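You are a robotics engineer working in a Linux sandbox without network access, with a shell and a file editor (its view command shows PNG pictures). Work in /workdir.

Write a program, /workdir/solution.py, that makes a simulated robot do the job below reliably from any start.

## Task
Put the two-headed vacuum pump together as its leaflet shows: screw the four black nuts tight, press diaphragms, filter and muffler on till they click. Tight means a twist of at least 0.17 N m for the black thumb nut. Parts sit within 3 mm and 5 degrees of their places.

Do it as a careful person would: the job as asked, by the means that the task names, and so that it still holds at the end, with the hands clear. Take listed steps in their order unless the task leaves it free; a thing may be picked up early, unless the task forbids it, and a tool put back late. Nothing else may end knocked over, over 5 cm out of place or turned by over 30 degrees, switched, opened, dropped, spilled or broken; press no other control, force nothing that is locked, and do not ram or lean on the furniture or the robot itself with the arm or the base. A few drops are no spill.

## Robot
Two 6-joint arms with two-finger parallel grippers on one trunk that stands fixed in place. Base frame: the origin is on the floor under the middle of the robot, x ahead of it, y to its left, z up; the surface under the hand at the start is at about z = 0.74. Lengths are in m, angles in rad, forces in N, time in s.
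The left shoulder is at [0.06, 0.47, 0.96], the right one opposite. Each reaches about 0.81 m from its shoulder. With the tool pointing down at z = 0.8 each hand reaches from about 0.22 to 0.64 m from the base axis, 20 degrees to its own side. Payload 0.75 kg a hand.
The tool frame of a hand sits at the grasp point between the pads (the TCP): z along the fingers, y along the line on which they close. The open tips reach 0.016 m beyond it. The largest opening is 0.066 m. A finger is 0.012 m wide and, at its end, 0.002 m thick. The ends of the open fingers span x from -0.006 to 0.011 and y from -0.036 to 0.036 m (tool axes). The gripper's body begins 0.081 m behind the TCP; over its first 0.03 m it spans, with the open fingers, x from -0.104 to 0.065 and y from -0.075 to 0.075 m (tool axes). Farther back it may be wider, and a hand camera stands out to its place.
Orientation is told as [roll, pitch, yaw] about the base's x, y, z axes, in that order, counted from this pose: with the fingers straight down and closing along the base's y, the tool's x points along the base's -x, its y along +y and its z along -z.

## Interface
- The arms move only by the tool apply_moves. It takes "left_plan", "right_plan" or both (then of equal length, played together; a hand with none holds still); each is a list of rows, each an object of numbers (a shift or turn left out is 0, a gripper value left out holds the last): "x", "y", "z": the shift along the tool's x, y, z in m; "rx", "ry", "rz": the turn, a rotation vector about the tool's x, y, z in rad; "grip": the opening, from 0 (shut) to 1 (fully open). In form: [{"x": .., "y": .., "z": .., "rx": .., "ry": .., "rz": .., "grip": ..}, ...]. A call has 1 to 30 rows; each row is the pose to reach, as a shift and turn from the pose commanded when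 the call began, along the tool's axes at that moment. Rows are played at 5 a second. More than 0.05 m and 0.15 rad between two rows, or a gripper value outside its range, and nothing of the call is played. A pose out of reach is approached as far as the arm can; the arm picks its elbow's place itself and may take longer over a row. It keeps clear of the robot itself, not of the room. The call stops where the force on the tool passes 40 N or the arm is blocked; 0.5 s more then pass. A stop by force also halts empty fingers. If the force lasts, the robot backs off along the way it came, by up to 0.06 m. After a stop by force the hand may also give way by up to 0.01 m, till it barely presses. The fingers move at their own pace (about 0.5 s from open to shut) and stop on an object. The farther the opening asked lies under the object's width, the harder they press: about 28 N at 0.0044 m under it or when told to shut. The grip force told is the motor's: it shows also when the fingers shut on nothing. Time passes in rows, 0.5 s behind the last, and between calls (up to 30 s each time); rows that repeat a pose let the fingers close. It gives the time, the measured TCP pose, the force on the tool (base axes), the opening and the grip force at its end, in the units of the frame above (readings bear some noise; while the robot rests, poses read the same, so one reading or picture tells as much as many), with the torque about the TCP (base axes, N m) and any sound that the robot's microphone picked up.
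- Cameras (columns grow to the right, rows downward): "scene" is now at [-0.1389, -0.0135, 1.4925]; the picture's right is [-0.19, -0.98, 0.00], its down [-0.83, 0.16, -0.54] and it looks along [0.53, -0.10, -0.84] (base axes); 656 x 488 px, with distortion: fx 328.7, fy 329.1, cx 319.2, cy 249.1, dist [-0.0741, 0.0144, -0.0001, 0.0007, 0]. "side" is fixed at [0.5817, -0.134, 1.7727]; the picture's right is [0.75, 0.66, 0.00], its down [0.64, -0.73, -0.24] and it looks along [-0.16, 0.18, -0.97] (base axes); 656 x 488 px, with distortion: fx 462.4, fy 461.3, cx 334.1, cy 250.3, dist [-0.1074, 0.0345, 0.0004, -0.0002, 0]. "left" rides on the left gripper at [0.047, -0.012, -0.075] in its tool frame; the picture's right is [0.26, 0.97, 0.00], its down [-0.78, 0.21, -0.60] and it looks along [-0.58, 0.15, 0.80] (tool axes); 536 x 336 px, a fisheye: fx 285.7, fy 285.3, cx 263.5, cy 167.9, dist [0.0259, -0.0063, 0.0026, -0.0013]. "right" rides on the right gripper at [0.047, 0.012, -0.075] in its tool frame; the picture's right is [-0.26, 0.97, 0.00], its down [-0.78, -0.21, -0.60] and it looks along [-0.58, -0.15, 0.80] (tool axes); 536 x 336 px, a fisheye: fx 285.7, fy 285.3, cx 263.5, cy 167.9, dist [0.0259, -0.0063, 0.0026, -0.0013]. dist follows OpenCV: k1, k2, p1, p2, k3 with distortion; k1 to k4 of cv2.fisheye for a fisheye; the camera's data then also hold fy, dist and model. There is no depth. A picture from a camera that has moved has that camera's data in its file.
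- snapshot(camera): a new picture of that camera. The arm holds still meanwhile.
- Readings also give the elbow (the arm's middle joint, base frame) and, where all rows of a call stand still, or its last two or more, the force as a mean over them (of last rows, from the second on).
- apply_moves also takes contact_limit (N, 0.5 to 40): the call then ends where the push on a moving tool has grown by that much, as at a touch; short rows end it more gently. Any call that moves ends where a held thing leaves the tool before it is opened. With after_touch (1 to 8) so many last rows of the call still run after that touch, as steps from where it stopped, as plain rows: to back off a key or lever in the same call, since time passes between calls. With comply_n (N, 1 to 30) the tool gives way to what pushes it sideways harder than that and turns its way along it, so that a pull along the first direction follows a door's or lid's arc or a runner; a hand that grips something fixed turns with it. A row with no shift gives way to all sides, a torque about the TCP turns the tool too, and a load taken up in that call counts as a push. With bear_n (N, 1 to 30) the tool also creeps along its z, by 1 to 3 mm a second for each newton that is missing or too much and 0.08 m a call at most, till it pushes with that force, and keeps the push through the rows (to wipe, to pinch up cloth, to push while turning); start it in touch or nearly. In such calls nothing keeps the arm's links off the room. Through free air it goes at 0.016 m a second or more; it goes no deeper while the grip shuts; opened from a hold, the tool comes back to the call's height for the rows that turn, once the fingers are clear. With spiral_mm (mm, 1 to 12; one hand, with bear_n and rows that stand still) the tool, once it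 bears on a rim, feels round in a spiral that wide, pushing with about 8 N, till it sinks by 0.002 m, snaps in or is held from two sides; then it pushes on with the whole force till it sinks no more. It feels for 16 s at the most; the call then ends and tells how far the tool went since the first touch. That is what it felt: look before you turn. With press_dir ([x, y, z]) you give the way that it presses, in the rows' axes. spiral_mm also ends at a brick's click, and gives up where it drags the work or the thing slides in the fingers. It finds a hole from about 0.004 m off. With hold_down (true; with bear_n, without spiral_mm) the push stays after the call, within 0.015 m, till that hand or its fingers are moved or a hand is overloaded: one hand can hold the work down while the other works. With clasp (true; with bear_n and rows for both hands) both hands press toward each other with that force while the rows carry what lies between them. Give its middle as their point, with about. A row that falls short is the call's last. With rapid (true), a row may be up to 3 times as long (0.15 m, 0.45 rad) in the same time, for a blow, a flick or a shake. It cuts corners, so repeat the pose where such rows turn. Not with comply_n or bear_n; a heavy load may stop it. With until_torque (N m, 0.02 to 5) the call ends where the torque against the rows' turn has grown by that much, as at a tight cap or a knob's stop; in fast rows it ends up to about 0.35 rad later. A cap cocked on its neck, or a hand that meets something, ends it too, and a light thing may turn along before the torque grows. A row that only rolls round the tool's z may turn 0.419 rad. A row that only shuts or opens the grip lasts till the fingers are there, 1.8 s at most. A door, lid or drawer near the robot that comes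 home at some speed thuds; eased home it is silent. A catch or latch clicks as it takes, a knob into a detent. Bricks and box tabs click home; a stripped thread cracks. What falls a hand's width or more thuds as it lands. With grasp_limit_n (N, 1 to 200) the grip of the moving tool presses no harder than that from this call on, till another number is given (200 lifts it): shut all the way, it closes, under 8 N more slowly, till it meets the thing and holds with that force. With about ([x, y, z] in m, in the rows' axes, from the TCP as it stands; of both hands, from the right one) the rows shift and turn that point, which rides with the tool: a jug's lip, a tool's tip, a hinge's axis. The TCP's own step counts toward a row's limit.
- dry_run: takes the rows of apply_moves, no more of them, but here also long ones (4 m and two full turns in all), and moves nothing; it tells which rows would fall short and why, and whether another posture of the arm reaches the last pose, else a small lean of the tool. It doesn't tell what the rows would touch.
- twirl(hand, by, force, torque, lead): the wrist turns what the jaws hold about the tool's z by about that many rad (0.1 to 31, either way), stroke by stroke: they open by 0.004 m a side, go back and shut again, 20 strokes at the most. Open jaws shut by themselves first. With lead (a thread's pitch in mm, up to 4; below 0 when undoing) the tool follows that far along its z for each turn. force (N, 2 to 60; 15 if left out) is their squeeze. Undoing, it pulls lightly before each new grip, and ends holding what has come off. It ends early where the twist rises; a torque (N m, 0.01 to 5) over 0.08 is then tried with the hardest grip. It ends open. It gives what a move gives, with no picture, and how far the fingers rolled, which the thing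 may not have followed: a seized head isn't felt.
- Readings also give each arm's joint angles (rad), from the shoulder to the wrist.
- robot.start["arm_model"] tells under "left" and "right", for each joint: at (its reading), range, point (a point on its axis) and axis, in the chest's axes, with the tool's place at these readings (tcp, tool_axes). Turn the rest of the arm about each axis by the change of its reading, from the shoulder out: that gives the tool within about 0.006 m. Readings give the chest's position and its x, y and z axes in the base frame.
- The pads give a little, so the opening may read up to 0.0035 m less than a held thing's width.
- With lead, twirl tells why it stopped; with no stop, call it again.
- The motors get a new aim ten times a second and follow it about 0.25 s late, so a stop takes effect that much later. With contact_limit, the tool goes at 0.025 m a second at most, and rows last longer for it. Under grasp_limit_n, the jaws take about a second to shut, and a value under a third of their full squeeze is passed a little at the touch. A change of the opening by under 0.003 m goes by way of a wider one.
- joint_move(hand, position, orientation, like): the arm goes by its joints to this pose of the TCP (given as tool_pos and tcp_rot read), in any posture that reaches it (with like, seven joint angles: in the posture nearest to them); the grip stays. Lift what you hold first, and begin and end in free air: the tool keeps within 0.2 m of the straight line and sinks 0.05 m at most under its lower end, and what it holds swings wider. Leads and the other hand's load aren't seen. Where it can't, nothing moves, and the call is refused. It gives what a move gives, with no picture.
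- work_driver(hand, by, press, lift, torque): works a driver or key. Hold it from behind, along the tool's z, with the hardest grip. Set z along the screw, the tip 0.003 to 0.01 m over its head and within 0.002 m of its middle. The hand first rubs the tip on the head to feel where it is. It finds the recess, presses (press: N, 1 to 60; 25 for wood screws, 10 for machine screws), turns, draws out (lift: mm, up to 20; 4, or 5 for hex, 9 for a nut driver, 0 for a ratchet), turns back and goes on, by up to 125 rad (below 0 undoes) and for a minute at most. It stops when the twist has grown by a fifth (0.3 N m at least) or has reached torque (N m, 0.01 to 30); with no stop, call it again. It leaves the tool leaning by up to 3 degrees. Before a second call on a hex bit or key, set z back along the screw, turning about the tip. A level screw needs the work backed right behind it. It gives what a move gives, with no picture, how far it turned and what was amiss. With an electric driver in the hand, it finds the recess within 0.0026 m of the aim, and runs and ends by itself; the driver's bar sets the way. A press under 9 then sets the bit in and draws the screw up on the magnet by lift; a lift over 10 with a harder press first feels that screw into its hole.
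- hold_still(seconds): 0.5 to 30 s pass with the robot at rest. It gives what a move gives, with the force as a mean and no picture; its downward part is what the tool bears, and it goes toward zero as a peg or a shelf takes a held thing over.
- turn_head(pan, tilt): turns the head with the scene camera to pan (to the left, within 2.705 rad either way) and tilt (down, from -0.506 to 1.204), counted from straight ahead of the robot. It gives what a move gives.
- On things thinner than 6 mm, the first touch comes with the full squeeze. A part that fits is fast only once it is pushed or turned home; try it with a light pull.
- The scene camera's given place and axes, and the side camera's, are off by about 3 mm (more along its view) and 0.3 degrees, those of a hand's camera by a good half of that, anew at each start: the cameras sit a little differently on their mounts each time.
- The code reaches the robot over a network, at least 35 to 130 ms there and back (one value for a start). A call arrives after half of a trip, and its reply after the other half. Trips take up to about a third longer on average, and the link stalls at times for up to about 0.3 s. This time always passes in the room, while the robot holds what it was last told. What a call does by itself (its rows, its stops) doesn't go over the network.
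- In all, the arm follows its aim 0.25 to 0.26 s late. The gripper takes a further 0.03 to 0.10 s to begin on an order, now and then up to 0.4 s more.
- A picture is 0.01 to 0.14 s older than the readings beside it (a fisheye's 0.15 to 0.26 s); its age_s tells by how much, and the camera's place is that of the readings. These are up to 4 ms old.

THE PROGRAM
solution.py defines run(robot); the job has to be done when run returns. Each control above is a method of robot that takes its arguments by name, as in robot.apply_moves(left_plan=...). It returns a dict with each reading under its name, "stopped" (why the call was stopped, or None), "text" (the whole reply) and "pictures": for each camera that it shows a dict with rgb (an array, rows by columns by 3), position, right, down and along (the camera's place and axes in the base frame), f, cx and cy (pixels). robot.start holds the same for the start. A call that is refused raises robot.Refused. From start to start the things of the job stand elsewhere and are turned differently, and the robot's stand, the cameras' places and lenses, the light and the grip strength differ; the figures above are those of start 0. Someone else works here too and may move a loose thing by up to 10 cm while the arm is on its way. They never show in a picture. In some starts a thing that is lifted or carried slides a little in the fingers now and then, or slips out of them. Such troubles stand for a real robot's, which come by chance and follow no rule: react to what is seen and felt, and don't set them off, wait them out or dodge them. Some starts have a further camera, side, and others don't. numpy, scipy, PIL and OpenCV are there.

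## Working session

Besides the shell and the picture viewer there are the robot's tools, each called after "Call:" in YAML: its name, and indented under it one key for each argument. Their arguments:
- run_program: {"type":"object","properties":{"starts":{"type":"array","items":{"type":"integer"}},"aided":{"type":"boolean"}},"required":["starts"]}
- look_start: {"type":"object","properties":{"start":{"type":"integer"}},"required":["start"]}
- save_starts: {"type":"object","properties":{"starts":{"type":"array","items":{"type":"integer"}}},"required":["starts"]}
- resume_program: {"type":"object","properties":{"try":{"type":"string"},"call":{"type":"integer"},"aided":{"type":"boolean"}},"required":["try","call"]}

Start 0 reads:
time_s: 0.0
left_tool_pos: [0.3635, 0.2075, 1.0482]
left_tcp_rot: [0.009, 0.007, 0.0]
left_force: [0.8, -0.1, -0.5]
left_wrist_torque: [-0.02, 0.0, 0.0]
left_grip_width: 0.0661
left_grip_force: 0.0
left_joint angles: [0.714, 0.15, 0.0, 1.421, -0.002, 1.583, 0.712]
left_elbow: [0.1359, 0.4009, 1.2472]
right_tool_pos: [0.3481, -0.0631, 0.9768]
right_tcp_rot: [-0.012, 0.007, 0.002]
right_force: [0.1, 0.0, -0.3]
right_wrist_torque: [0.04, -0.01, -0.01]
right_grip_width: 0.066
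right_grip_force: 0.0
right_joint angles: [0.955, 0.524, 0.0, 1.093, 0.0, 1.539, 0.953]
right_elbow: [0.1742, -0.3056, 1.1897]
chest position: [0.0001, -0.0001, 0.96]
chest axes: [[1.0, 0.0, 0.0], [0.0, 1.0, 0.0], [0.0, 0.0, 1.0]]
head pan, tilt: [-0.195, 1.004]
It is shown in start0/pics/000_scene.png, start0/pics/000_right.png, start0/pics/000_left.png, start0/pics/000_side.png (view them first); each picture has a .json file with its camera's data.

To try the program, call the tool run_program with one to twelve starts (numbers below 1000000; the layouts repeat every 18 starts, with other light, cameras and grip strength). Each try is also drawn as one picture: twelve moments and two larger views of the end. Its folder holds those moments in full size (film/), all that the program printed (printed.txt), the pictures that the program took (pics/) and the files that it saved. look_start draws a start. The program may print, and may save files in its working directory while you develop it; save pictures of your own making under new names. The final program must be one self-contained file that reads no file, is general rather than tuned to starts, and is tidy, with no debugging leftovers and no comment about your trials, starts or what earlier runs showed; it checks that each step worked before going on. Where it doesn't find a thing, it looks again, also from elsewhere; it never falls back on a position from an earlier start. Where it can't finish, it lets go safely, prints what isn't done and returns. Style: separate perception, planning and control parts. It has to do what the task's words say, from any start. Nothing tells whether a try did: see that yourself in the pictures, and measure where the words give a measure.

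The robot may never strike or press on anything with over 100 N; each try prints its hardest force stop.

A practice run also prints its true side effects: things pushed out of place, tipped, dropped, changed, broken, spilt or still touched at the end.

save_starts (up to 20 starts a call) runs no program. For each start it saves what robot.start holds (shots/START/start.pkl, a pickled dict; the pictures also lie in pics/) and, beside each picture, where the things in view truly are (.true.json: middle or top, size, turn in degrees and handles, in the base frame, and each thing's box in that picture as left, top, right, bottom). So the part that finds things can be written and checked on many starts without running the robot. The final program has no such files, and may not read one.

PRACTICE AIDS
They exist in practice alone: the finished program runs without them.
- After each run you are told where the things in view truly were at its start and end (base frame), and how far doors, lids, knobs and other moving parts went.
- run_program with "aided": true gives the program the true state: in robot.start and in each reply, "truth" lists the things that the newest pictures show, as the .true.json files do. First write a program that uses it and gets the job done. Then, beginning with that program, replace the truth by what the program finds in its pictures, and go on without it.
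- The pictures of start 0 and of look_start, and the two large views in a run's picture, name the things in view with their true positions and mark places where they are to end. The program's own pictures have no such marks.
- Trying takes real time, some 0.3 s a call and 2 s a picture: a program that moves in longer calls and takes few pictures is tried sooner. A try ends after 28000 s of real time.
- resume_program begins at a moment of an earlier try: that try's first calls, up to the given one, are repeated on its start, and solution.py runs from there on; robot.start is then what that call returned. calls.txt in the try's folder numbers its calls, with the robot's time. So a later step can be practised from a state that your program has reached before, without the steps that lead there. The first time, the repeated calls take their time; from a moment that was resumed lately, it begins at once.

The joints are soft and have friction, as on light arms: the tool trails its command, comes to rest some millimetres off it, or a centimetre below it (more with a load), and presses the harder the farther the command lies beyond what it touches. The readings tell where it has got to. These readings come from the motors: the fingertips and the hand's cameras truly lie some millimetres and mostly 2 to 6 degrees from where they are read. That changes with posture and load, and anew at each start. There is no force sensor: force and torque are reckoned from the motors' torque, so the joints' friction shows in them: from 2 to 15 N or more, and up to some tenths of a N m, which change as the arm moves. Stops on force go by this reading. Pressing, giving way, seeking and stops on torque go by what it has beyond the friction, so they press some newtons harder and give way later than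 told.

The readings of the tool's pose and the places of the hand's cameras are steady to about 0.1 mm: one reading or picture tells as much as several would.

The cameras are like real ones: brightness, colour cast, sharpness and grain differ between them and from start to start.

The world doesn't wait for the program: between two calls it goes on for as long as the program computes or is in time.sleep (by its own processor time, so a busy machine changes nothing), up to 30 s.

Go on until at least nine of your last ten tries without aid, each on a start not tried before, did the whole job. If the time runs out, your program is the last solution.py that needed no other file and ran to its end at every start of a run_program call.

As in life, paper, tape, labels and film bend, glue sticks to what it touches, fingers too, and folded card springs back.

```bash
cd /workdir; ls -laR . | head -50; nproc; free -g; python3 -c "import cv2, numpy, scipy; print(cv2.__version__, numpy.__version__, scipy.__version__)"
```

```text
.:
total 16
drwxr-xr-x  4 agent agent 4096 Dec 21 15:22 .
drwxr-xr-x 22 root  root  4096 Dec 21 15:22 ..
drwxr-xr-x  2 agent agent 4096 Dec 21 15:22 pics
drwxr-xr-x  3 agent agent 4096 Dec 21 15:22 start0

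./pics:
total 8
drwxr-xr-x 2 agent agent 4096 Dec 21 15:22 .
drwxr-xr-x 4 agent agent 4096 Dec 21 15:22 ..

./start0:
total 12
drwxr-xr-x 3 agent agent 4096 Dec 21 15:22 .
drwxr-xr-x 4 agent agent 4096 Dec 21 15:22 ..
drwxr-xr-x 2 agent agent 4096 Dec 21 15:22 pics

./start0/pics:
total 1360
drwxr-xr-x 2 agent agent   4096 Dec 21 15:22 .
drwxr-xr-x 3 agent agent   4096 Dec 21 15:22 ..
-rw-r--r-- 1 agent agent    275 Jan  1  1970 000_left.json
-rw-r--r-- 1 agent agent 235924 Jan  1  1970 000_left.png
-rw-r--r-- 1 agent agent    274 Jan  1  1970 000_right.json
-rw-r--r-- 1 agent agent 254957 Jan  1  1970 000_right.png
-rw-r--r-- 1 agent agent    280 Jan  1  1970 000_scene.json
-rw-r--r-- 1 agent agent 432940 Jan  1  1970 000_scene.png
-rw-r--r-- 1 agent agent    275 Jan  1  1970 000_side.json
-rw-r--r-- 1 agent agent 434541 Jan  1  1970 000_side.png
2
               total        used        free      shared  buff/cache   available
Mem:               3           0           3           0           0           3
Swap:              0           0           0
4.12.0 2.3.5 1.16.1
```

View /workdir/start0/pics/000_scene.png

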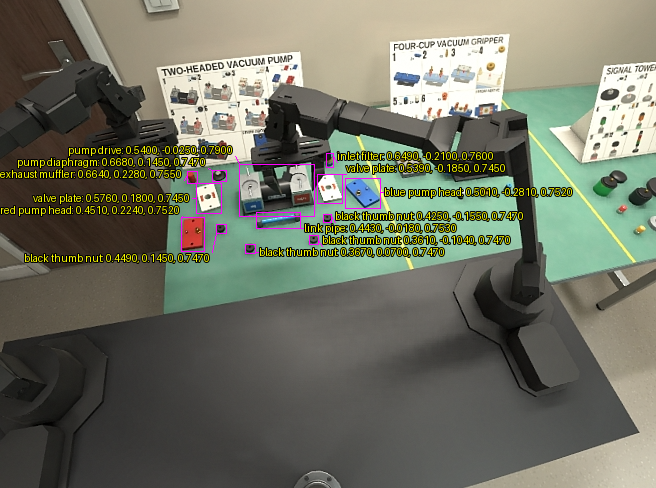

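View /workdir/start0/pics/000_right.png

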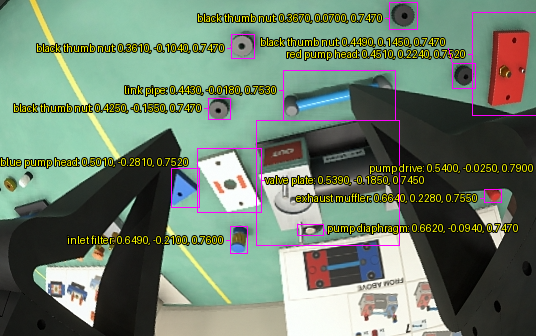

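View /workdir/start0/pics/000_left.png

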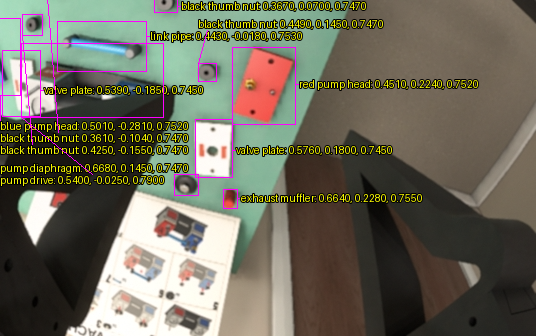

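View /workdir/start0/pics/000_side.png

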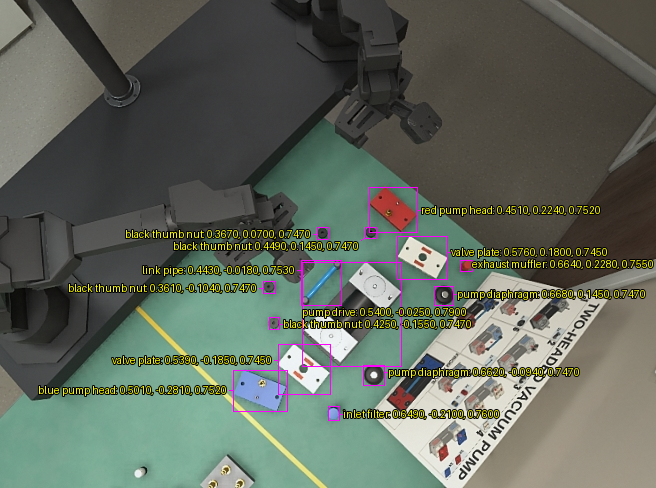

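Call:
save_starts:
  starts: [0,1,2,3,4,5,6,7,8,9,10,11,12,13,14,15,16,17]

```text
shots/0: start.pkl, pics/000_scene.true.json, pics/000_right.true.json, pics/000_left.true.json, pics/000_side.true.json
shots/1: start.pkl, pics/000_scene.true.json, pics/000_right.true.json, pics/000_left.true.json, pics/000_side.true.json
shots/2: start.pkl, pics/000_scene.true.json, pics/000_right.true.json, pics/000_left.true.json, pics/000_side.true.json
shots/3: start.pkl, pics/000_scene.true.json, pics/000_right.true.json, pics/000_left.true.json, pics/000_side.true.json
shots/4: start.pkl, pics/000_scene.true.json, pics/000_right.true.json, pics/000_left.true.json, pics/000_side.true.json
shots/5: start.pkl, pics/000_scene.true.json, pics/000_right.true.json, pics/000_left.true.json, pics/000_side.true.json
shots/6: start.pkl, pics/000_scene.true.json, pics/000_right.true.json, pics/000_left.true.json, pics/000_side.true.json
shots/7: start.pkl, pics/000_scene.true.json, pics/000_right.true.json, pics/000_left.true.json, pics/000_side.true.json
shots/8: start.pkl, pics/000_scene.true.json, pics/000_right.true.json, pics/000_left.true.json, pics/000_side.true.json
shots/9: start.pkl, pics/000_scene.true.json, pics/000_right.true.json, pics/000_left.true.json, pics/000_side.true.json
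shots/10: start.pkl, pics/000_scene.true.json, pics/000_right.true.json, pics/000_left.true.json, pics/000_side.true.json
shots/11: start.pkl, pics/000_scene.true.json, pics/000_right.true.json, pics/000_left.true.json, pics/000_side.true.json
shots/12: start.pkl, pics/000_scene.true.json, pics/000_right.true.json, pics/000_left.true.json, pics/000_side.true.json
shots/13: start.pkl, pics/000_scene.true.json, pics/000_right.true.json, pics/000_left.true.json, pics/000_side.true.json
shots/14: start.pkl, pics/000_scene.true.json, pics/000_right.true.json, pics/000_left.true.json, pics/000_side.true.json
shots/15: start.pkl, pics/000_scene.true.json, pics/000_right.true.json, pics/000_left.true.json, pics/000_side.true.json
shots/16: start.pkl, pics/000_scene.true.json, pics/000_right.true.json, pics/000_left.true.json, pics/000_side.true.json
shots/17: start.pkl, pics/000_scene.true.json, pics/000_right.true.json, pics/000_left.true.json, pics/000_side.true.json
```

```bash
cd /workdir; cat start0/pics/*.json; ls -R shots | head -40
```

```text
{"position": [0.3173, 0.1943, 1.1235], "right": [-0.2567, 0.9665, 0.0106], "down": [0.7799, 0.2006, 0.5929], "along": [0.5709, 0.1604, -0.8052], "f": 285.7, "cx": 263.5, "cy": 167.9, "fy": 285.3, "dist": [0.0259, -0.0063, 0.0026, -0.0013], "model": "fisheye", "age_s": 0.239}{"position": [0.3022, -0.0499, 1.0525], "right": [0.2532, 0.9673, -0.0126], "down": [0.7807, -0.1967, 0.5932], "along": [0.5713, -0.16, -0.805], "f": 285.7, "cx": 263.5, "cy": 167.9, "fy": 285.3, "dist": [0.0259, -0.0063, 0.0026, -0.0013], "model": "fisheye", "age_s": 0.23}{"position": [-0.1389, -0.0135, 1.4925], "right": [-0.1947, -0.9809, 0.0], "down": [-0.8274, 0.1642, -0.5371], "along": [0.5269, -0.1046, -0.8435], "f": 328.7, "cx": 319.2, "cy": 249.1, "fy":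 329.1, "dist": [-0.0741, 0.0144, -0.0001, 0.0007, 0], "model": "radial", "age_s": 0.023}{"position": [0.5817, -0.134, 1.7727], "right": [0.7506, 0.6608, 0.0], "down": [0.6414, -0.7286, -0.2405], "along": [-0.1589, 0.1805, -0.9706], "f": 462.4, "cx": 334.1, "cy": 250.3, "fy": 461.3, "dist": [-0.1074, 0.0345, 0.0004, -0.0002, 0], "model": "radial", "age_s": 0.05}shots:
0
1
10
11
12
13
14
15
16
17
2
3
4
5
6
7
8
9

shots/0:
pics
start.pkl

shots/0/pics:
000_left.json
000_left.png
000_left.true.json
000_right.json
000_right.png
000_right.true.json
000_scene.json
000_scene.png
000_scene.true.json
000_side.json
000_side.png
000_side.true.json

shots/1:
pics
```

```bash
cd /workdir; cat shots/0/pics/000_side.true.json; echo; python3 -c "
import pickle
d=pickle.load(open('shots/0/start.pkl','rb'))
for k,v in d.items():
    if k=='pictures':
        for c,p in v.items(): print(c,{a:(b if a!='rgb' else b.shape) for a,b in p.items()})
    else: print(k,':',v)
"; ls shots/*/pics | grep -c side.png
```

```text
{"time_s": 0.0, "things": [{"name": "valve plate", "centre": [0.576, 0.18, 0.745], "size": [0.056, 0.1, 0.01], "yaw": -80.0, "tilt": 0, "foot_top_z": [0.74, 0.75], "box": [397, 236, 447, 279]}, {"name": "blue pump head", "centre": [0.501, -0.281, 0.752], "size": [0.056, 0.1, 0.025], "yaw": -69.0, "tilt": 0, "foot_top_z": [0.74, 0.765], "box": [233, 370, 287, 411]}, {"name": "valve plate", "centre": [0.539, -0.185, 0.745], "size": [0.056, 0.1, 0.01], "yaw": -87.0, "tilt": 0, "foot_top_z": [0.74, 0.75], "box": [278, 344, 330, 394]}, {"name": "red pump head", "centre": [0.451, 0.224, 0.752], "size": [0.056, 0.1, 0.025], "yaw": -92.0, "tilt": 0, "foot_top_z": [0.74, 0.765], "box": [369, 187, 417, 232]}, {"name": "link pipe", "centre": [0.443, -0.018, 0.753], "size": [0.125, 0.017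, 0.026], "yaw": -90.0, "tilt": 0, "foot_top_z": [0.74, 0.766], "box": [301, 260, 341, 305]}, {"name": "pump diaphragm", "centre": [0.668, 0.145, 0.747], "size": [0.044, 0.044, 0.014], "yaw": -90.0, "tilt": 0, "foot_top_z": [0.74, 0.754], "box": [434, 286, 453, 305]}, {"name": "black thumb nut", "centre": [0.367, 0.07, 0.747], "size": [0.024, 0.024, 0.015], "yaw": -114.0, "tilt": 0, "foot_top_z": [0.74, 0.755], "box": [317, 227, 328, 239]}, {"name": "black thumb nut", "centre": [0.449, 0.145, 0.747], "size": [0.024, 0.024, 0.015], "yaw": -57.0, "tilt": 0, "foot_top_z": [0.74, 0.755], "box": [365, 227, 376, 238]}, {"name": "pump diaphragm", "centre": [0.662, -0.094, 0.747], "size": [0.044, 0.044, 0.014], "yaw": -116.0, "tilt": 0, "foot_top_z": [0.74, 0.754], "box": [363, 365, 384, 385]}, {"name": "black thumb nut", "centre": [0.361, -0.104, 0.747], "size": [0.024, 0.024, 0.015], "yaw": -77.0, "tilt": 0, "foot_top_z": [0.74, 0.755], "box": [263, 281, 275, 293]}, {"name": "black thumb nut", "centre": [0.425, -0.155, 0.747], "size": [0.024, 0.024, 0.015], "yaw": -90.0, "tilt": 0, "foot_top_z": [0.74, 0.755], "box": [269, 317, 279, 329]}, {"name": "inlet filter", "centre": [0.649, -0.21, 0.76], "size": [0.024, 0.024, 0.04], "yaw": -104.0, "tilt": 0, "foot_top_z": [0.74, 0.78], "box": [328, 406, 339, 420]}, {"name": "exhaust muffler", "centre": [0.664, 0.228, 0.755], "size": [0.021, 0.021, 0.031], "yaw": -58.0, "tilt": 0, "foot_top_z": [0.74, 0.771], "box": [460, 260, 472, 271]}, {"name": "pump drive", "centre": [0.54, -0.025, 0.79], "size": [0.21, 0.108, 0.1], "yaw": -90.0, "tilt": 0, "foot_top_z": [0.74, 0.84], "box": [302, 262, 401, 366]}]}
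stopped : None
text : time_s: 0.0
left_tool_pos: [0.3635, 0.2075, 1.0482]
left_tcp_rot: [0.009, 0.007, 0.0]
left_force: [0.8, -0.1, -0.5]
left_wrist_torque: [-0.02, 0.0, 0.0]
left_grip_width: 0.0661
left_grip_force: 0.0
left_joint angles: [0.714, 0.15, 0.0, 1.421, -0.002, 1.583, 0.712]
left_elbow: [0.1359, 0.4009, 1.2472]
right_tool_pos: [0.3481, -0.0631, 0.9768]
right_tcp_rot: [-0.012, 0.007, 0.002]
right_force: [0.1, 0.0, -0.3]
right_wrist_torque: [0.04, -0.01, -0.01]
right_grip_width: 0.066
right_grip_force: 0.0
right_joint angles: [0.955, 0.524, 0.0, 1.093, 0.0, 1.539, 0.953]
right_elbow: [0.1742, -0.3056, 1.1897]
chest position: [0.0001, -0.0001, 0.96]
chest axes: [[1.0, 0.0, 0.0], [0.0, 1.0, 0.0], [0.0, 0.0, 1.0]]
head pan, tilt: [-0.195, 1.004]
time_s : 0.0
left_tool_pos : [0.3635, 0.2075, 1.0482]
left_tcp_rot : [0.009, 0.007, 0.0]
left_force : [0.8, -0.1, -0.5]
left_wrist_torque : [-0.02, 0.0, 0.0]
left_grip_width : 0.0661
left_grip_force : 0.0
left_joint angles : [0.714, 0.15, 0.0, 1.421, -0.002, 1.583, 0.712]
left_elbow : [0.1359, 0.4009, 1.2472]
right_tool_pos : [0.3481, -0.0631, 0.9768]
right_tcp_rot : [-0.012, 0.007, 0.002]
right_force : [0.1, 0.0, -0.3]
right_wrist_torque : [0.04, -0.01, -0.01]
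right_grip_width : 0.066
right_grip_force : 0.0
right_joint angles : [0.955, 0.524, 0.0, 1.093, 0.0, 1.539, 0.953]
right_elbow : [0.1742, -0.3056, 1.1897]
chest position : [0.0001, -0.0001, 0.96]
chest axes : [[1.0, 0.0, 0.0], [0.0, 1.0, 0.0], [0.0, 0.0, 1.0]]
head pan, tilt : [-0.195, 1.004]
scene {'position': array([-0.1389, -0.0135,  1.4925]), 'right': array([-0.1947, -0.9809,  0.    ]), 'down': array([-0.8274,  0.1642, -0.5371]), 'along': array([ 0.5269, -0.1046, -0.8435]), 'f': 328.7, 'cx': 319.2, 'cy': 249.1, 'fy': 329.1, 'dist': array([-0.0741,  0.0144, -0.0001,  0.0007,  0.    ]), 'model': 'radial', 'age_s': 0.023, 'rgb': (488, 656, 3)}
right {'position': array([ 0.3022, -0.0499,  1.0525]), 'right': array([ 0.2532,  0.9673, -0.0126]), 'down': array([ 0.7807, -0.1967,  0.5932]), 'along': array([ 0.5713, -0.16  , -0.805 ]), 'f': 285.7, 'cx': 263.5, 'cy': 167.9, 'fy': 285.3, 'dist': array([ 0.0259, -0.0063,  0.0026, -0.0013]), 'model': 'fisheye', 'age_s': 0.23, 'rgb': (336, 536, 3)}
left {'position': array([0.3173, 0.1943, 1.1235]), 'right': array([-0.2567,  0.9665,  0.0106]), 'down': array([0.7799, 0.2006, 0.5929]), 'along': array([ 0.5709,  0.1604, -0.8052]), 'f': 285.7, 'cx': 263.5, 'cy': 167.9, 'fy': 285.3, 'dist': array([ 0.0259, -0.0063,  0.0026, -0.0013]), 'model': 'fisheye', 'age_s': 0.239, 'rgb': (336, 536, 3)}
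side {'position': array([ 0.5817, -0.134 ,  1.7727]), 'right': array([0.7506, 0.6608, 0.    ]), 'down': array([ 0.6414, -0.7286, -0.2405]), 'along': array([-0.1589,  0.1805, -0.9706]), 'f': 462.4, 'cx': 334.1, 'cy': 250.3, 'fy': 461.3, 'dist': array([-0.1074,  0.0345,  0.0004, -0.0002,  0.    ]), 'model': 'radial', 'age_s': 0.05, 'rgb': (488, 656, 3)}
arm_model : {'left': {'at': [0.71367, 0.1494, 0.0, 1.4214, -0.00157, 1.58232, 0.71244], 'range': [[-3.05433, 3.05433], [-1.81514, 1.22173], [0.0, 0.0], [0.03491, 3.10669], [-3.05433, 3.05433], [-1.8326, 2.19911], [-3.05433, 3.05433]], 'point': [[0.06, 0.47, -0.0481], [0.06, 0.47, 0.0], [0.06, 0.47, 0.0], [0.1383, 0.4022, 0.2878], [0.2895, 0.2713, 0.2878], [0.365, 0.2058, 0.2878], [0.3642, 0.2068, 0.1831]], 'axis': [[0.0, 0.0, -1.0], [0.6546, 0.7559, 0.0], [0.0, 0.0, 0.0], [0.6546, 0.7559, 0.0], [-0.7559, 0.6546, 0.0], [0.6546, 0.7559, 0.0015], [0.0078, -0.0088, 0.9999]], 'slides': [False, False, False, False, False, False, False], 'tcp': [0.3636, 0.2076, 0.0881], 'tool_axes': [[-1.0, 0.0004, 0.007], [0.0005, 1.0, 0.0088], [-0.007, 0.0088, -0.9999]]}, 'right': {'at': [0.95487, 0.52342, 0.0, 1.0924, 0.0, 1.53973, 0.95243], 'range': [[-3.05433, 3.05433], [-1.81514, 1.22173], [0.0, 0.0], [0.03491, 3.10669], [-3.05433, 3.05433], [-1.8326, 2.19911], [-3.05433, 3.05433]], 'point': [[0.06, -0.47, -0.048], [0.06, -0.47, 0.0], [0.06, -0.47, 0.0], [0.1764, -0.3055, 0.2301], [0.2919, -0.1424, 0.2211], [0.3496, -0.0609, 0.2166], [0.3487, -0.0621, 0.1119]], 'axis': [[0.0, 0.0, 1.0], [-0.8162, 0.5778, 0.0], [0.0, 0.0, 0.0], [-0.8162, 0.5778, 0.0], [0.5772, 0.8154, -0.0449], [-0.8162, 0.5778, -0.0001], [-0.008, -0.0114, -0.9999]], 'slides': [False, False, False, False, False, False, False], 'tcp': [0.3481, -0.0632, 0.0169], 'tool_axes': [[-1.0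, -0.0016, 0.0072], [-0.0016, 0.9999, -0.0114], [-0.0072, -0.0114, -0.9999]]}}
18
```

View /workdir/shots/0/pics/000_scene.png

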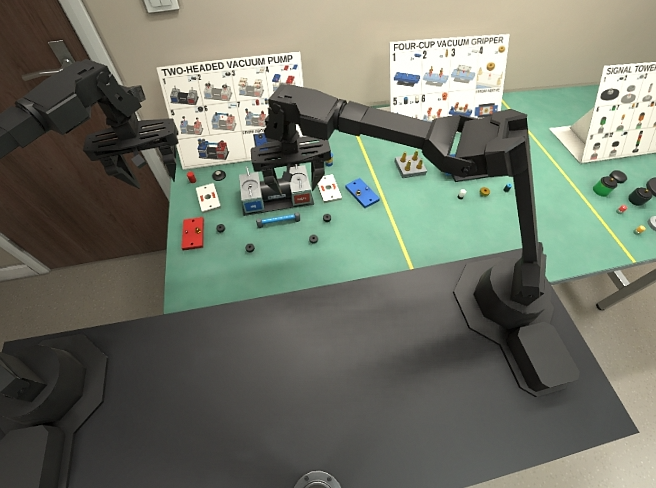

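```bash
cd /workdir; mkdir -p dev/out; python3 -c "
import pickle,json,cv2,numpy as np
ims=[]
for s in range(18):
    d=pickle.load(open(f'shots/{s}/start.pkl','rb'))
    print(s,list(d['pictures']),d['left_tool_pos'],d['right_tool_pos'],d['chest position'],d['head pan, tilt'],d['pictures']['scene']['position'], d['pictures'].get('side',{}).get('position'))
    th={}
    import glob
    for f in glob.glob(f'shots/{s}/pics/*.true.json'):
        for t in json.load(open(f))['things']:
            th[(t['name'],tuple(t['centre']))]=t
    for k in sorted(th): print('    ',k[0],k[1],th[k]['yaw'],th[k]['size'] if s<2 else '')
    ims.append(cv2.putText(d['pictures']['scene']['rgb'][:,:,::-1].copy(),str(s),(10,40),0,1.2,(0,255,255),2))
for j in range(2):
    cv2.imwrite(f'dev/out/all{j}.png',np.vstack([np.hstack(ims[j*9+i*3:j*9+i*3+3]) for i in range(3)]))
"
```

```text
0 ['scene', 'right', 'left', 'side'] [0.3635, 0.2075, 1.0482] [0.3481, -0.0631, 0.9768] [0.0001, -0.0001, 0.96] [-0.195, 1.004] [-0.1389 -0.0135  1.4925] [ 0.5817 -0.134   1.7727]
     black thumb nut (0.361, -0.104, 0.747) -77.0 [0.024, 0.024, 0.015]
     black thumb nut (0.367, 0.07, 0.747) -114.0 [0.024, 0.024, 0.015]
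     black thumb nut (0.425, -0.155, 0.747) -90.0 [0.024, 0.024, 0.015]
     black thumb nut (0.449, 0.145, 0.747) -57.0 [0.024, 0.024, 0.015]
     blue pump head (0.501, -0.281, 0.752) -69.0 [0.056, 0.1, 0.025]
     exhaust muffler (0.664, 0.228, 0.755) -58.0 [0.021, 0.021, 0.031]
     inlet filter (0.649, -0.21, 0.76) -104.0 [0.024, 0.024, 0.04]
     link pipe (0.443, -0.018, 0.753) -90.0 [0.125, 0.017, 0.026]
     pump diaphragm (0.662, -0.094, 0.747) -116.0 [0.044, 0.044, 0.014]
     pump diaphragm (0.668, 0.145, 0.747) -90.0 [0.044, 0.044, 0.014]
     pump drive (0.54, -0.025, 0.79) -90.0 [0.21, 0.108, 0.1]
     red pump head (0.451, 0.224, 0.752) -92.0 [0.056, 0.1, 0.025]
     valve plate (0.539, -0.185, 0.745) -87.0 [0.056, 0.1, 0.01]
     valve plate (0.576, 0.18, 0.745) -80.0 [0.056, 0.1, 0.01]
1 ['scene', 'right', 'left', 'side'] [0.3846, 0.3047, 1.0087] [0.2858, -0.0463, 1.0657] [0.0001, -0.0001, 0.96] [-0.178, 0.709] [-0.1238 -0.0151  1.5154] [0.2516 0.2927 1.7376]
     black thumb nut (0.325, -0.123, 0.747) -89.0 [0.024, 0.024, 0.015]
     black thumb nut (0.353, -0.056, 0.747) -96.0 [0.024, 0.024, 0.015]
     black thumb nut (0.366, 0.068, 0.747) -98.0 [0.024, 0.024, 0.015]
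     black thumb nut (0.439, 0.155, 0.747) -99.0 [0.024, 0.024, 0.015]
     blue pump head (0.51, -0.309, 0.752) -103.0 [0.056, 0.1, 0.025]
     exhaust muffler (0.625, 0.212, 0.755) -84.0 [0.021, 0.021, 0.031]
     inlet filter (0.616, -0.333, 0.76) -118.0 [0.024, 0.024, 0.04]
     link pipe (0.405, -0.034, 0.753) -84.0 [0.125, 0.017, 0.026]
     pump diaphragm (0.65, -0.146, 0.747) -109.0 [0.044, 0.044, 0.014]
     pump diaphragm (0.668, 0.112, 0.747) -74.0 [0.044, 0.044, 0.014]
     pump drive (0.54, -0.025, 0.79) -90.0 [0.21, 0.108, 0.1]
     red pump head (0.534, 0.237, 0.752) -82.0 [0.056, 0.1, 0.025]
     valve plate (0.532, 0.132, 0.745) -92.0 [0.056, 0.1, 0.01]
     valve plate (0.535, -0.211, 0.745) -70.0 [0.056, 0.1, 0.01]
2 ['scene', 'right', 'left', 'side'] [0.3287, 0.2595, 1.0986] [0.3505, -0.0474, 0.9767] [0.0, -0.0001, 0.96] [-0.056, 0.897] [-0.1314 -0.0042  1.5003] [0.0969 0.0567 2.1373]
     black thumb nut (0.327, 0.085, 0.747) -85.0 
     black thumb nut (0.35, -0.019, 0.747) -127.0 
     black thumb nut (0.416, -0.23, 0.747) -123.0 
     black thumb nut (0.416, 0.098, 0.747) -106.0 
     blue pump head (0.536, -0.295, 0.752) -52.0 
     exhaust muffler (0.699, 0.257, 0.755) -116.0 
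     inlet filter (0.621, -0.306, 0.76) -91.0 
     link pipe (0.419, -0.005, 0.753) -73.0 
     pump diaphragm (0.658, -0.21, 0.747) -109.0 
     pump diaphragm (0.659, 0.138, 0.747) -66.0 
     pump drive (0.54, -0.025, 0.79) -90.0 
     red pump head (0.555, 0.225, 0.752) -102.0 
     valve plate (0.559, -0.192, 0.745) -96.0 
     valve plate (0.562, 0.126, 0.745) -87.0 
3 ['scene', 'right', 'left', 'side'] [0.3353, 0.2511, 1.0979] [0.3504, -0.0524, 1.0291] [-0.0, -0.0001, 0.96] [-0.202, 1.012] [-0.1396 -0.0139  1.4919] [0.0399 0.0488 2.0449]
     black thumb nut (0.36, -0.14, 0.747) -120.0 
     black thumb nut (0.376, 0.107, 0.747) -123.0 
     black thumb nut (0.444, -0.098, 0.747) -70.0 
     black thumb nut (0.478, 0.141, 0.747) -71.0 
     blue pump head (0.511, -0.325, 0.752) -103.0 
     exhaust muffler (0.632, 0.251, 0.755) -84.0 
     inlet filter (0.63, -0.326, 0.76) -111.0 
     link pipe (0.389, -0.008, 0.753) -78.0 
     pump diaphragm (0.661, 0.103, 0.747) -100.0 
     pump diaphragm (0.662, -0.206, 0.747) -78.0 
     pump drive (0.54, -0.025, 0.79) -90.0 
     red pump head (0.455, 0.22, 0.752) -86.0 
     valve plate (0.548, -0.225, 0.745) -104.0 
     valve plate (0.566, 0.133, 0.745) -85.0 
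4 ['scene', 'right', 'left', 'side'] [0.3107, 0.1704, 1.0961] [0.3497, -0.0523, 0.9762] [0.0, 0.0001, 0.9598] [-0.066, 0.833] [-0.1281 -0.0052  1.5053] [ 0.2591 -0.0286  1.802 ]
     black thumb nut (0.347, 0.034, 0.747) -73.0 
     black thumb nut (0.377, -0.131, 0.747) -116.0 
     black thumb nut (0.436, -0.118, 0.747) -87.0 
     black thumb nut (0.467, 0.116, 0.747) -69.0 
     blue pump head (0.543, -0.278, 0.752) -73.0 
     exhaust muffler (0.681, 0.259, 0.755) -81.0 
     inlet filter (0.639, -0.254, 0.76) -68.0 
     link pipe (0.418, -0.015, 0.753) -69.0 
     pump diaphragm (0.659, -0.143, 0.747) -96.0 
     pump diaphragm (0.669, 0.166, 0.747) -85.0 
     pump drive (0.54, -0.025, 0.79) -90.0 
     red pump head (0.438, 0.229, 0.752) -86.0 
     valve plate (0.56, -0.182, 0.745) -88.0 
     valve plate (0.57, 0.174, 0.745) -106.0 
5 ['scene', 'right', 'left', 'side'] [0.3896, 0.3268, 1.0966] [0.3436, -0.0831, 0.9767] [0.0, 0.0002, 0.9601] [0.197, 0.82] [-0.129   0.0157  1.5062] [ 0.1644 -0.0082  1.7578]
     black thumb nut (0.347, -0.022, 0.747) -113.0 
     black thumb nut (0.372, -0.153, 0.747) -111.0 
     black thumb nut (0.372, 0.085, 0.747) -59.0 
     black thumb nut (0.43, 0.108, 0.747) -87.0 
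     blue pump head (0.433, -0.279, 0.752) -80.0 
     exhaust muffler (0.668, 0.212, 0.755) -89.0 
     inlet filter (0.549, -0.344, 0.76) -87.0 
     link pipe (0.421, -0.041, 0.753) -99.0 
     pump diaphragm (0.578, -0.283, 0.747) -107.0 
     pump diaphragm (0.628, 0.142, 0.747) -87.0 
     pump drive (0.54, -0.025, 0.79) -90.0 
     red pump head (0.535, 0.225, 0.752) -102.0 
     valve plate (0.527, -0.176, 0.745) -92.0 
     valve plate (0.536, 0.14, 0.745) -85.0 
6 ['scene', 'right', 'left', 'side'] [0.382, 0.3031, 1.0782] [0.2787, -0.0802, 1.0658] [0.0002, -0.0, 0.9601] [0.007, 0.836] [-1.281e-01  5.000e-04  1.505e+00] [0.2218 0.0984 1.7388]
     black thumb nut (0.366, 0.115, 0.747) -63.0 
     black thumb nut (0.368, -0.106, 0.747) -96.0 
     black thumb nut (0.378, -0.032, 0.747) -110.0 
     black thumb nut (0.381, 0.047, 0.747) -78.0 
     blue pump head (0.494, -0.296, 0.752) -113.0 
     exhaust muffler (0.669, 0.203, 0.755) -59.0 
     inlet filter (0.608, -0.277, 0.76) -99.0 
     link pipe (0.431, -0.01, 0.753) -87.0 
     pump diaphragm (0.607, 0.218, 0.747) -90.0 
     pump diaphragm (0.668, -0.195, 0.747) -90.0 
     pump drive (0.54, -0.025, 0.79) -90.0 
     red pump head (0.511, 0.237, 0.752) -106.0 
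     valve plate (0.561, 0.147, 0.745) -93.0 
     valve plate (0.581, -0.201, 0.745) -89.0 
7 ['scene', 'right', 'left', 'side'] [0.3989, 0.2102, 1.0109] [0.2877, -0.0371, 1.0437] [-0.0001, -0.0001, 0.96] [-0.157, 0.967] [-0.1362 -0.0112  1.4951] [ 0.2856 -0.1237  1.7957]
     black thumb nut (0.375, -0.139, 0.747) -102.0 
     black thumb nut (0.393, 0.113, 0.747) -75.0 
     black thumb nut (0.409, -0.217, 0.747) -86.0 
     black thumb nut (0.446, 0.192, 0.747) -85.0 
     blue pump head (0.55, -0.31, 0.752) -84.0 
     exhaust muffler (0.69, 0.221, 0.755) -78.0 
     inlet filter (0.757, -0.264, 0.76) -91.0 
     link pipe (0.403, -0.024, 0.753) -114.0 
     pump diaphragm (0.665, 0.137, 0.747) -82.0 
     pump diaphragm (0.669, -0.218, 0.747) -84.0 
     pump drive (0.54, -0.025, 0.79) -90.0 
     red pump head (0.559, 0.242, 0.752) -97.0 
     valve plate (0.537, 0.142, 0.745) -103.0 
     valve plate (0.559, -0.2, 0.745) -107.0 
8 ['scene', 'right', 'left', 'side'] [0.3527, 0.2261, 1.0323] [0.3423, -0.0902, 1.0014] [-0.0002, 0.0002, 0.9599] [-0.049, 0.74] [-0.1238 -0.0041  1.5127] [ 0.0242 -0.1575  2.0807]
     black thumb nut (0.349, -0.068, 0.747) -105.0 
     black thumb nut (0.365, 0.061, 0.747) -73.0 
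     black thumb nut (0.412, -0.219, 0.747) -58.0 
     black thumb nut (0.433, 0.162, 0.747) -113.0 
     blue pump head (0.535, -0.285, 0.752) -61.0 
     exhaust muffler (0.675, 0.237, 0.755) -110.0 
     inlet filter (0.639, -0.272, 0.76) -106.0 
     link pipe (0.391, -0.061, 0.753) -92.0 
     pump diaphragm (0.633, 0.1, 0.747) -93.0 
     pump diaphragm (0.663, -0.191, 0.747) -92.0 
     pump drive (0.54, -0.025, 0.79) -90.0 
     red pump head (0.563, 0.238, 0.752) -88.0 
     valve plate (0.538, 0.134, 0.745) -82.0 
     valve plate (0.556, -0.192, 0.745) -89.0 
9 ['scene', 'right', 'left', 'side'] [0.3509, 0.2272, 1.0198] [0.3494, -0.0562, 0.9766] [-0.0, 0.0001, 0.9601] [0.007, 0.958] [-1.3480e-01  6.0000e-04  1.4958e+00] [0.6799 0.058  1.7371]
     black thumb nut (0.351, 0.084, 0.747) -104.0 
     black thumb nut (0.408, -0.197, 0.747) -86.0 
     black thumb nut (0.417, -0.122, 0.747) -86.0 
     black thumb nut (0.437, 0.089, 0.747) -89.0 
     blue pump head (0.52, -0.281, 0.752) -89.0 
     exhaust muffler (0.684, 0.234, 0.755) -110.0 
     inlet filter (0.63, -0.18, 0.76) -75.0 
     link pipe (0.394, -0.023, 0.753) -69.0 
     pump diaphragm (0.646, 0.119, 0.747) -116.0 
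     pump diaphragm (0.649, -0.104, 0.747) -76.0 
     pump drive (0.54, -0.025, 0.79) -90.0 
     red pump head (0.46, 0.23, 0.752) -86.0 
     valve plate (0.522, -0.196, 0.745) -78.0 
     valve plate (0.55, 0.146, 0.745) -85.0 
10 ['scene', 'right', 'left', 'side'] [0.3474, 0.2327, 1.0847] [0.3435, -0.0847, 1.0178] [0.0001, 0.0, 0.9599] [-0.033, 1.035] [-0.1396 -0.0023  1.4904] [0.2731 0.0181 1.7898]
     black thumb nut (0.308, 0.01, 0.747) -52.0 
     black thumb nut (0.364, -0.028, 0.747) -112.0 
     black thumb nut (0.377, 0.088, 0.747) -95.0 
     black thumb nut (0.411, -0.232, 0.747) -106.0 
     blue pump head (0.58, -0.322, 0.752) -121.0 
     exhaust muffler (0.632, 0.268, 0.755) -82.0 
     inlet filter (0.735, -0.266, 0.76) -95.0 
     link pipe (0.434, -0.031, 0.753) -68.0 
     pump diaphragm (0.648, -0.097, 0.747) -96.0 
     pump diaphragm (0.655, 0.157, 0.747) -98.0 
     pump drive (0.54, -0.025, 0.79) -90.0 
     red pump head (0.531, 0.235, 0.752) -79.0 
     valve plate (0.525, -0.192, 0.745) -87.0 
     valve plate (0.55, 0.144, 0.745) -88.0 
11 ['scene', 'right', 'left', 'side'] [0.4395, 0.3444, 1.0422] [0.2797, -0.0769, 1.0587] [-0.0, -0.0001, 0.9599] [-0.124, 0.815] [-0.1276 -0.0099  1.5067] [0.2399 0.2161 1.8079]
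     black thumb nut (0.359, -0.107, 0.747) -88.0 
     black thumb nut (0.41, 0.182, 0.747) -81.0 
     black thumb nut (0.429, 0.092, 0.747) -88.0 
     black thumb nut (0.442, -0.154, 0.747) -91.0 
     blue pump head (0.573, -0.281, 0.752) -103.0 
     exhaust muffler (0.719, 0.231, 0.755) -83.0 
     inlet filter (0.693, -0.308, 0.76) -98.0 
     link pipe (0.413, -0.01, 0.753) -104.0 
     pump diaphragm (0.665, 0.102, 0.747) -83.0 
     pump diaphragm (0.668, -0.164, 0.747) -104.0 
     pump drive (0.54, -0.025, 0.79) -90.0 
     red pump head (0.564, 0.236, 0.752) -103.0 
     valve plate (0.529, 0.131, 0.745) -95.0 
     valve plate (0.568, -0.178, 0.745) -89.0 
12 ['scene', 'right', 'left', 'side'] [0.315, 0.1616, 1.0373] [0.3428, -0.0874, 1.0258] [-0.0001, -0.0001, 0.9601] [-0.297, 0.949] [-0.1374 -0.0213  1.4964] [0.2258 0.0162 1.7791]
     black thumb nut (0.306, -0.064, 0.747) -64.0 
     black thumb nut (0.341, -0.016, 0.747) -115.0 
     black thumb nut (0.395, -0.126, 0.747) -60.0 
     black thumb nut (0.439, 0.068, 0.747) -93.0 
     blue pump head (0.507, -0.283, 0.752) -98.0 
     exhaust muffler (0.664, 0.254, 0.755) -76.0 
     inlet filter (0.606, -0.307, 0.76) -122.0 
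     link pipe (0.443, -0.04, 0.753) -88.0 
     pump diaphragm (0.64, 0.161, 0.747) -94.0 
     pump diaphragm (0.67, -0.189, 0.747) -82.0 
     pump drive (0.54, -0.025, 0.79) -90.0 
     red pump head (0.57, 0.243, 0.752) -81.0 
     valve plate (0.519, -0.201, 0.745) -86.0 
     valve plate (0.542, 0.153, 0.745) -100.0 
13 ['scene', 'right', 'left', 'side'] [0.3178, 0.1572, 1.065] [0.335, -0.1132, 1.0202] [0.0, 0.0002, 0.96] [-0.024, 0.929] [-0.133  -0.0019  1.4979] [-0.0205 -0.2622  2.0857]
     black thumb nut (0.326, 0.066, 0.747) -106.0 
     black thumb nut (0.339, -0.027, 0.747) -80.0 
     black thumb nut (0.363, -0.084, 0.747) -84.0 
     black thumb nut (0.384, -0.145, 0.747) -105.0 
     blue pump head (0.543, -0.291, 0.752) -120.0 
     exhaust muffler (0.695, 0.259, 0.755) -93.0 
     inlet filter (0.662, -0.223, 0.76) -86.0 
     link pipe (0.442, -0.018, 0.753) -75.0 
     pump diaphragm (0.633, -0.103, 0.747) -92.0 
     pump diaphragm (0.642, 0.139, 0.747) -74.0 
     pump drive (0.54, -0.025, 0.79) -90.0 
     red pump head (0.574, 0.224, 0.752) -102.0 
     valve plate (0.531, 0.134, 0.745) -88.0 
     valve plate (0.552, -0.192, 0.745) -83.0 
14 ['scene', 'right', 'left', 'side'] [0.3113, 0.1698, 1.107] [0.3352, -0.1145, 1.0274] [0.0001, -0.0001, 0.9599] [-0.009, 0.794] [-1.2610e-01 -8.0000e-04  1.5083e+00] [ 0.2967 -0.1077  1.8092]
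     black thumb nut (0.369, -0.091, 0.747) -107.0 
     black thumb nut (0.371, 0.022, 0.747) -116.0 
     black thumb nut (0.422, -0.187, 0.747) -54.0 
     black thumb nut (0.447, 0.135, 0.747) -100.0 
     blue pump head (0.464, -0.285, 0.752) -68.0 
     exhaust muffler (0.677, 0.186, 0.755) -93.0 
     inlet filter (0.698, -0.297, 0.76) -86.0 
     link pipe (0.443, -0.035, 0.753) -92.0 
     pump diaphragm (0.636, -0.13, 0.747) -97.0 
     pump diaphragm (0.655, 0.1, 0.747) -62.0 
     pump drive (0.54, -0.025, 0.79) -90.0 
     red pump head (0.465, 0.248, 0.752) -95.0 
     valve plate (0.526, -0.19, 0.745) -82.0 
     valve plate (0.545, 0.137, 0.745) -82.0 
15 ['scene', 'right', 'left', 'side'] [0.4276, 0.2403, 1.0064] [0.3391, -0.1005, 0.977] [0.0, -0.0, 0.96] [-0.073, 0.902] [-0.1318 -0.0056  1.4998] [-0.028  -0.0584  2.0617]
     black thumb nut (0.346, 0.108, 0.747) -94.0 
     black thumb nut (0.391, 0.09, 0.747) -120.0 
     black thumb nut (0.4, -0.112, 0.747) -118.0 
     black thumb nut (0.46, -0.236, 0.747) -72.0 
     blue pump head (0.557, -0.31, 0.752) -83.0 
     exhaust muffler (0.682, 0.251, 0.755) -113.0 
     inlet filter (0.641, -0.325, 0.76) -93.0 
     link pipe (0.415, -0.017, 0.753) -82.0 
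     pump diaphragm (0.661, -0.162, 0.747) -112.0 
     pump diaphragm (0.665, 0.139, 0.747) -86.0 
     pump drive (0.54, -0.025, 0.79) -90.0 
     red pump head (0.573, 0.244, 0.752) -80.0 
     valve plate (0.548, -0.2, 0.745) -112.0 
     valve plate (0.566, 0.152, 0.745) -93.0 
16 ['scene', 'right', 'left', 'side'] [0.4144, 0.3455, 1.0156] [0.3497, -0.0542, 1.0154] [0.0001, 0.0001, 0.96] [-0.124, 1.04] [-0.1404 -0.0085  1.4901] [0.0418 0.1409 2.109 ]
     black thumb nut (0.358, -0.061, 0.747) -88.0 
     black thumb nut (0.358, 0.089, 0.747) -121.0 
     black thumb nut (0.413, -0.153, 0.747) -120.0 
     black thumb nut (0.476, 0.143, 0.747) -100.0 
     blue pump head (0.547, -0.283, 0.752) -91.0 
     exhaust muffler (0.613, 0.262, 0.755) -81.0 
     inlet filter (0.633, -0.31, 0.76) -64.0 
     link pipe (0.431, -0.029, 0.753) -67.0 
     pump diaphragm (0.636, 0.07, 0.747) -79.0 
     pump diaphragm (0.666, -0.2, 0.747) -90.0 
     pump drive (0.54, -0.025, 0.79) -90.0 
     red pump head (0.472, 0.253, 0.752) -91.0 
     valve plate (0.525, -0.181, 0.745) -97.0 
     valve plate (0.56, 0.151, 0.745) -87.0 
17 ['scene', 'right', 'left', 'side'] [0.2928, 0.2003, 1.0987] [0.3427, -0.0873, 0.9772] [-0.0, 0.0001, 0.96] [-0.185, 0.984] [-0.1376 -0.013   1.4939] [-0.0237 -0.0065  2.0335]
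     black thumb nut (0.342, 0.101, 0.747) -64.0 
     black thumb nut (0.382, -0.138, 0.747) -76.0 
     black thumb nut (0.384, -0.053, 0.747) -63.0 
     black thumb nut (0.486, 0.118, 0.747) -77.0 
     blue pump head (0.479, -0.288, 0.752) -104.0 
     exhaust muffler (0.667, 0.173, 0.755) -77.0 
     inlet filter (0.583, -0.325, 0.76) -114.0 
     link pipe (0.439, -0.014, 0.753) -86.0 
     pump diaphragm (0.658, -0.18, 0.747) -76.0 
     pump diaphragm (0.674, 0.103, 0.747) -85.0 
     pump drive (0.54, -0.025, 0.79) -90.0 
     red pump head (0.566, 0.234, 0.752) -111.0 
     valve plate (0.541, -0.185, 0.745) -99.0 
     valve plate (0.578, 0.137, 0.745) -93.0 
```

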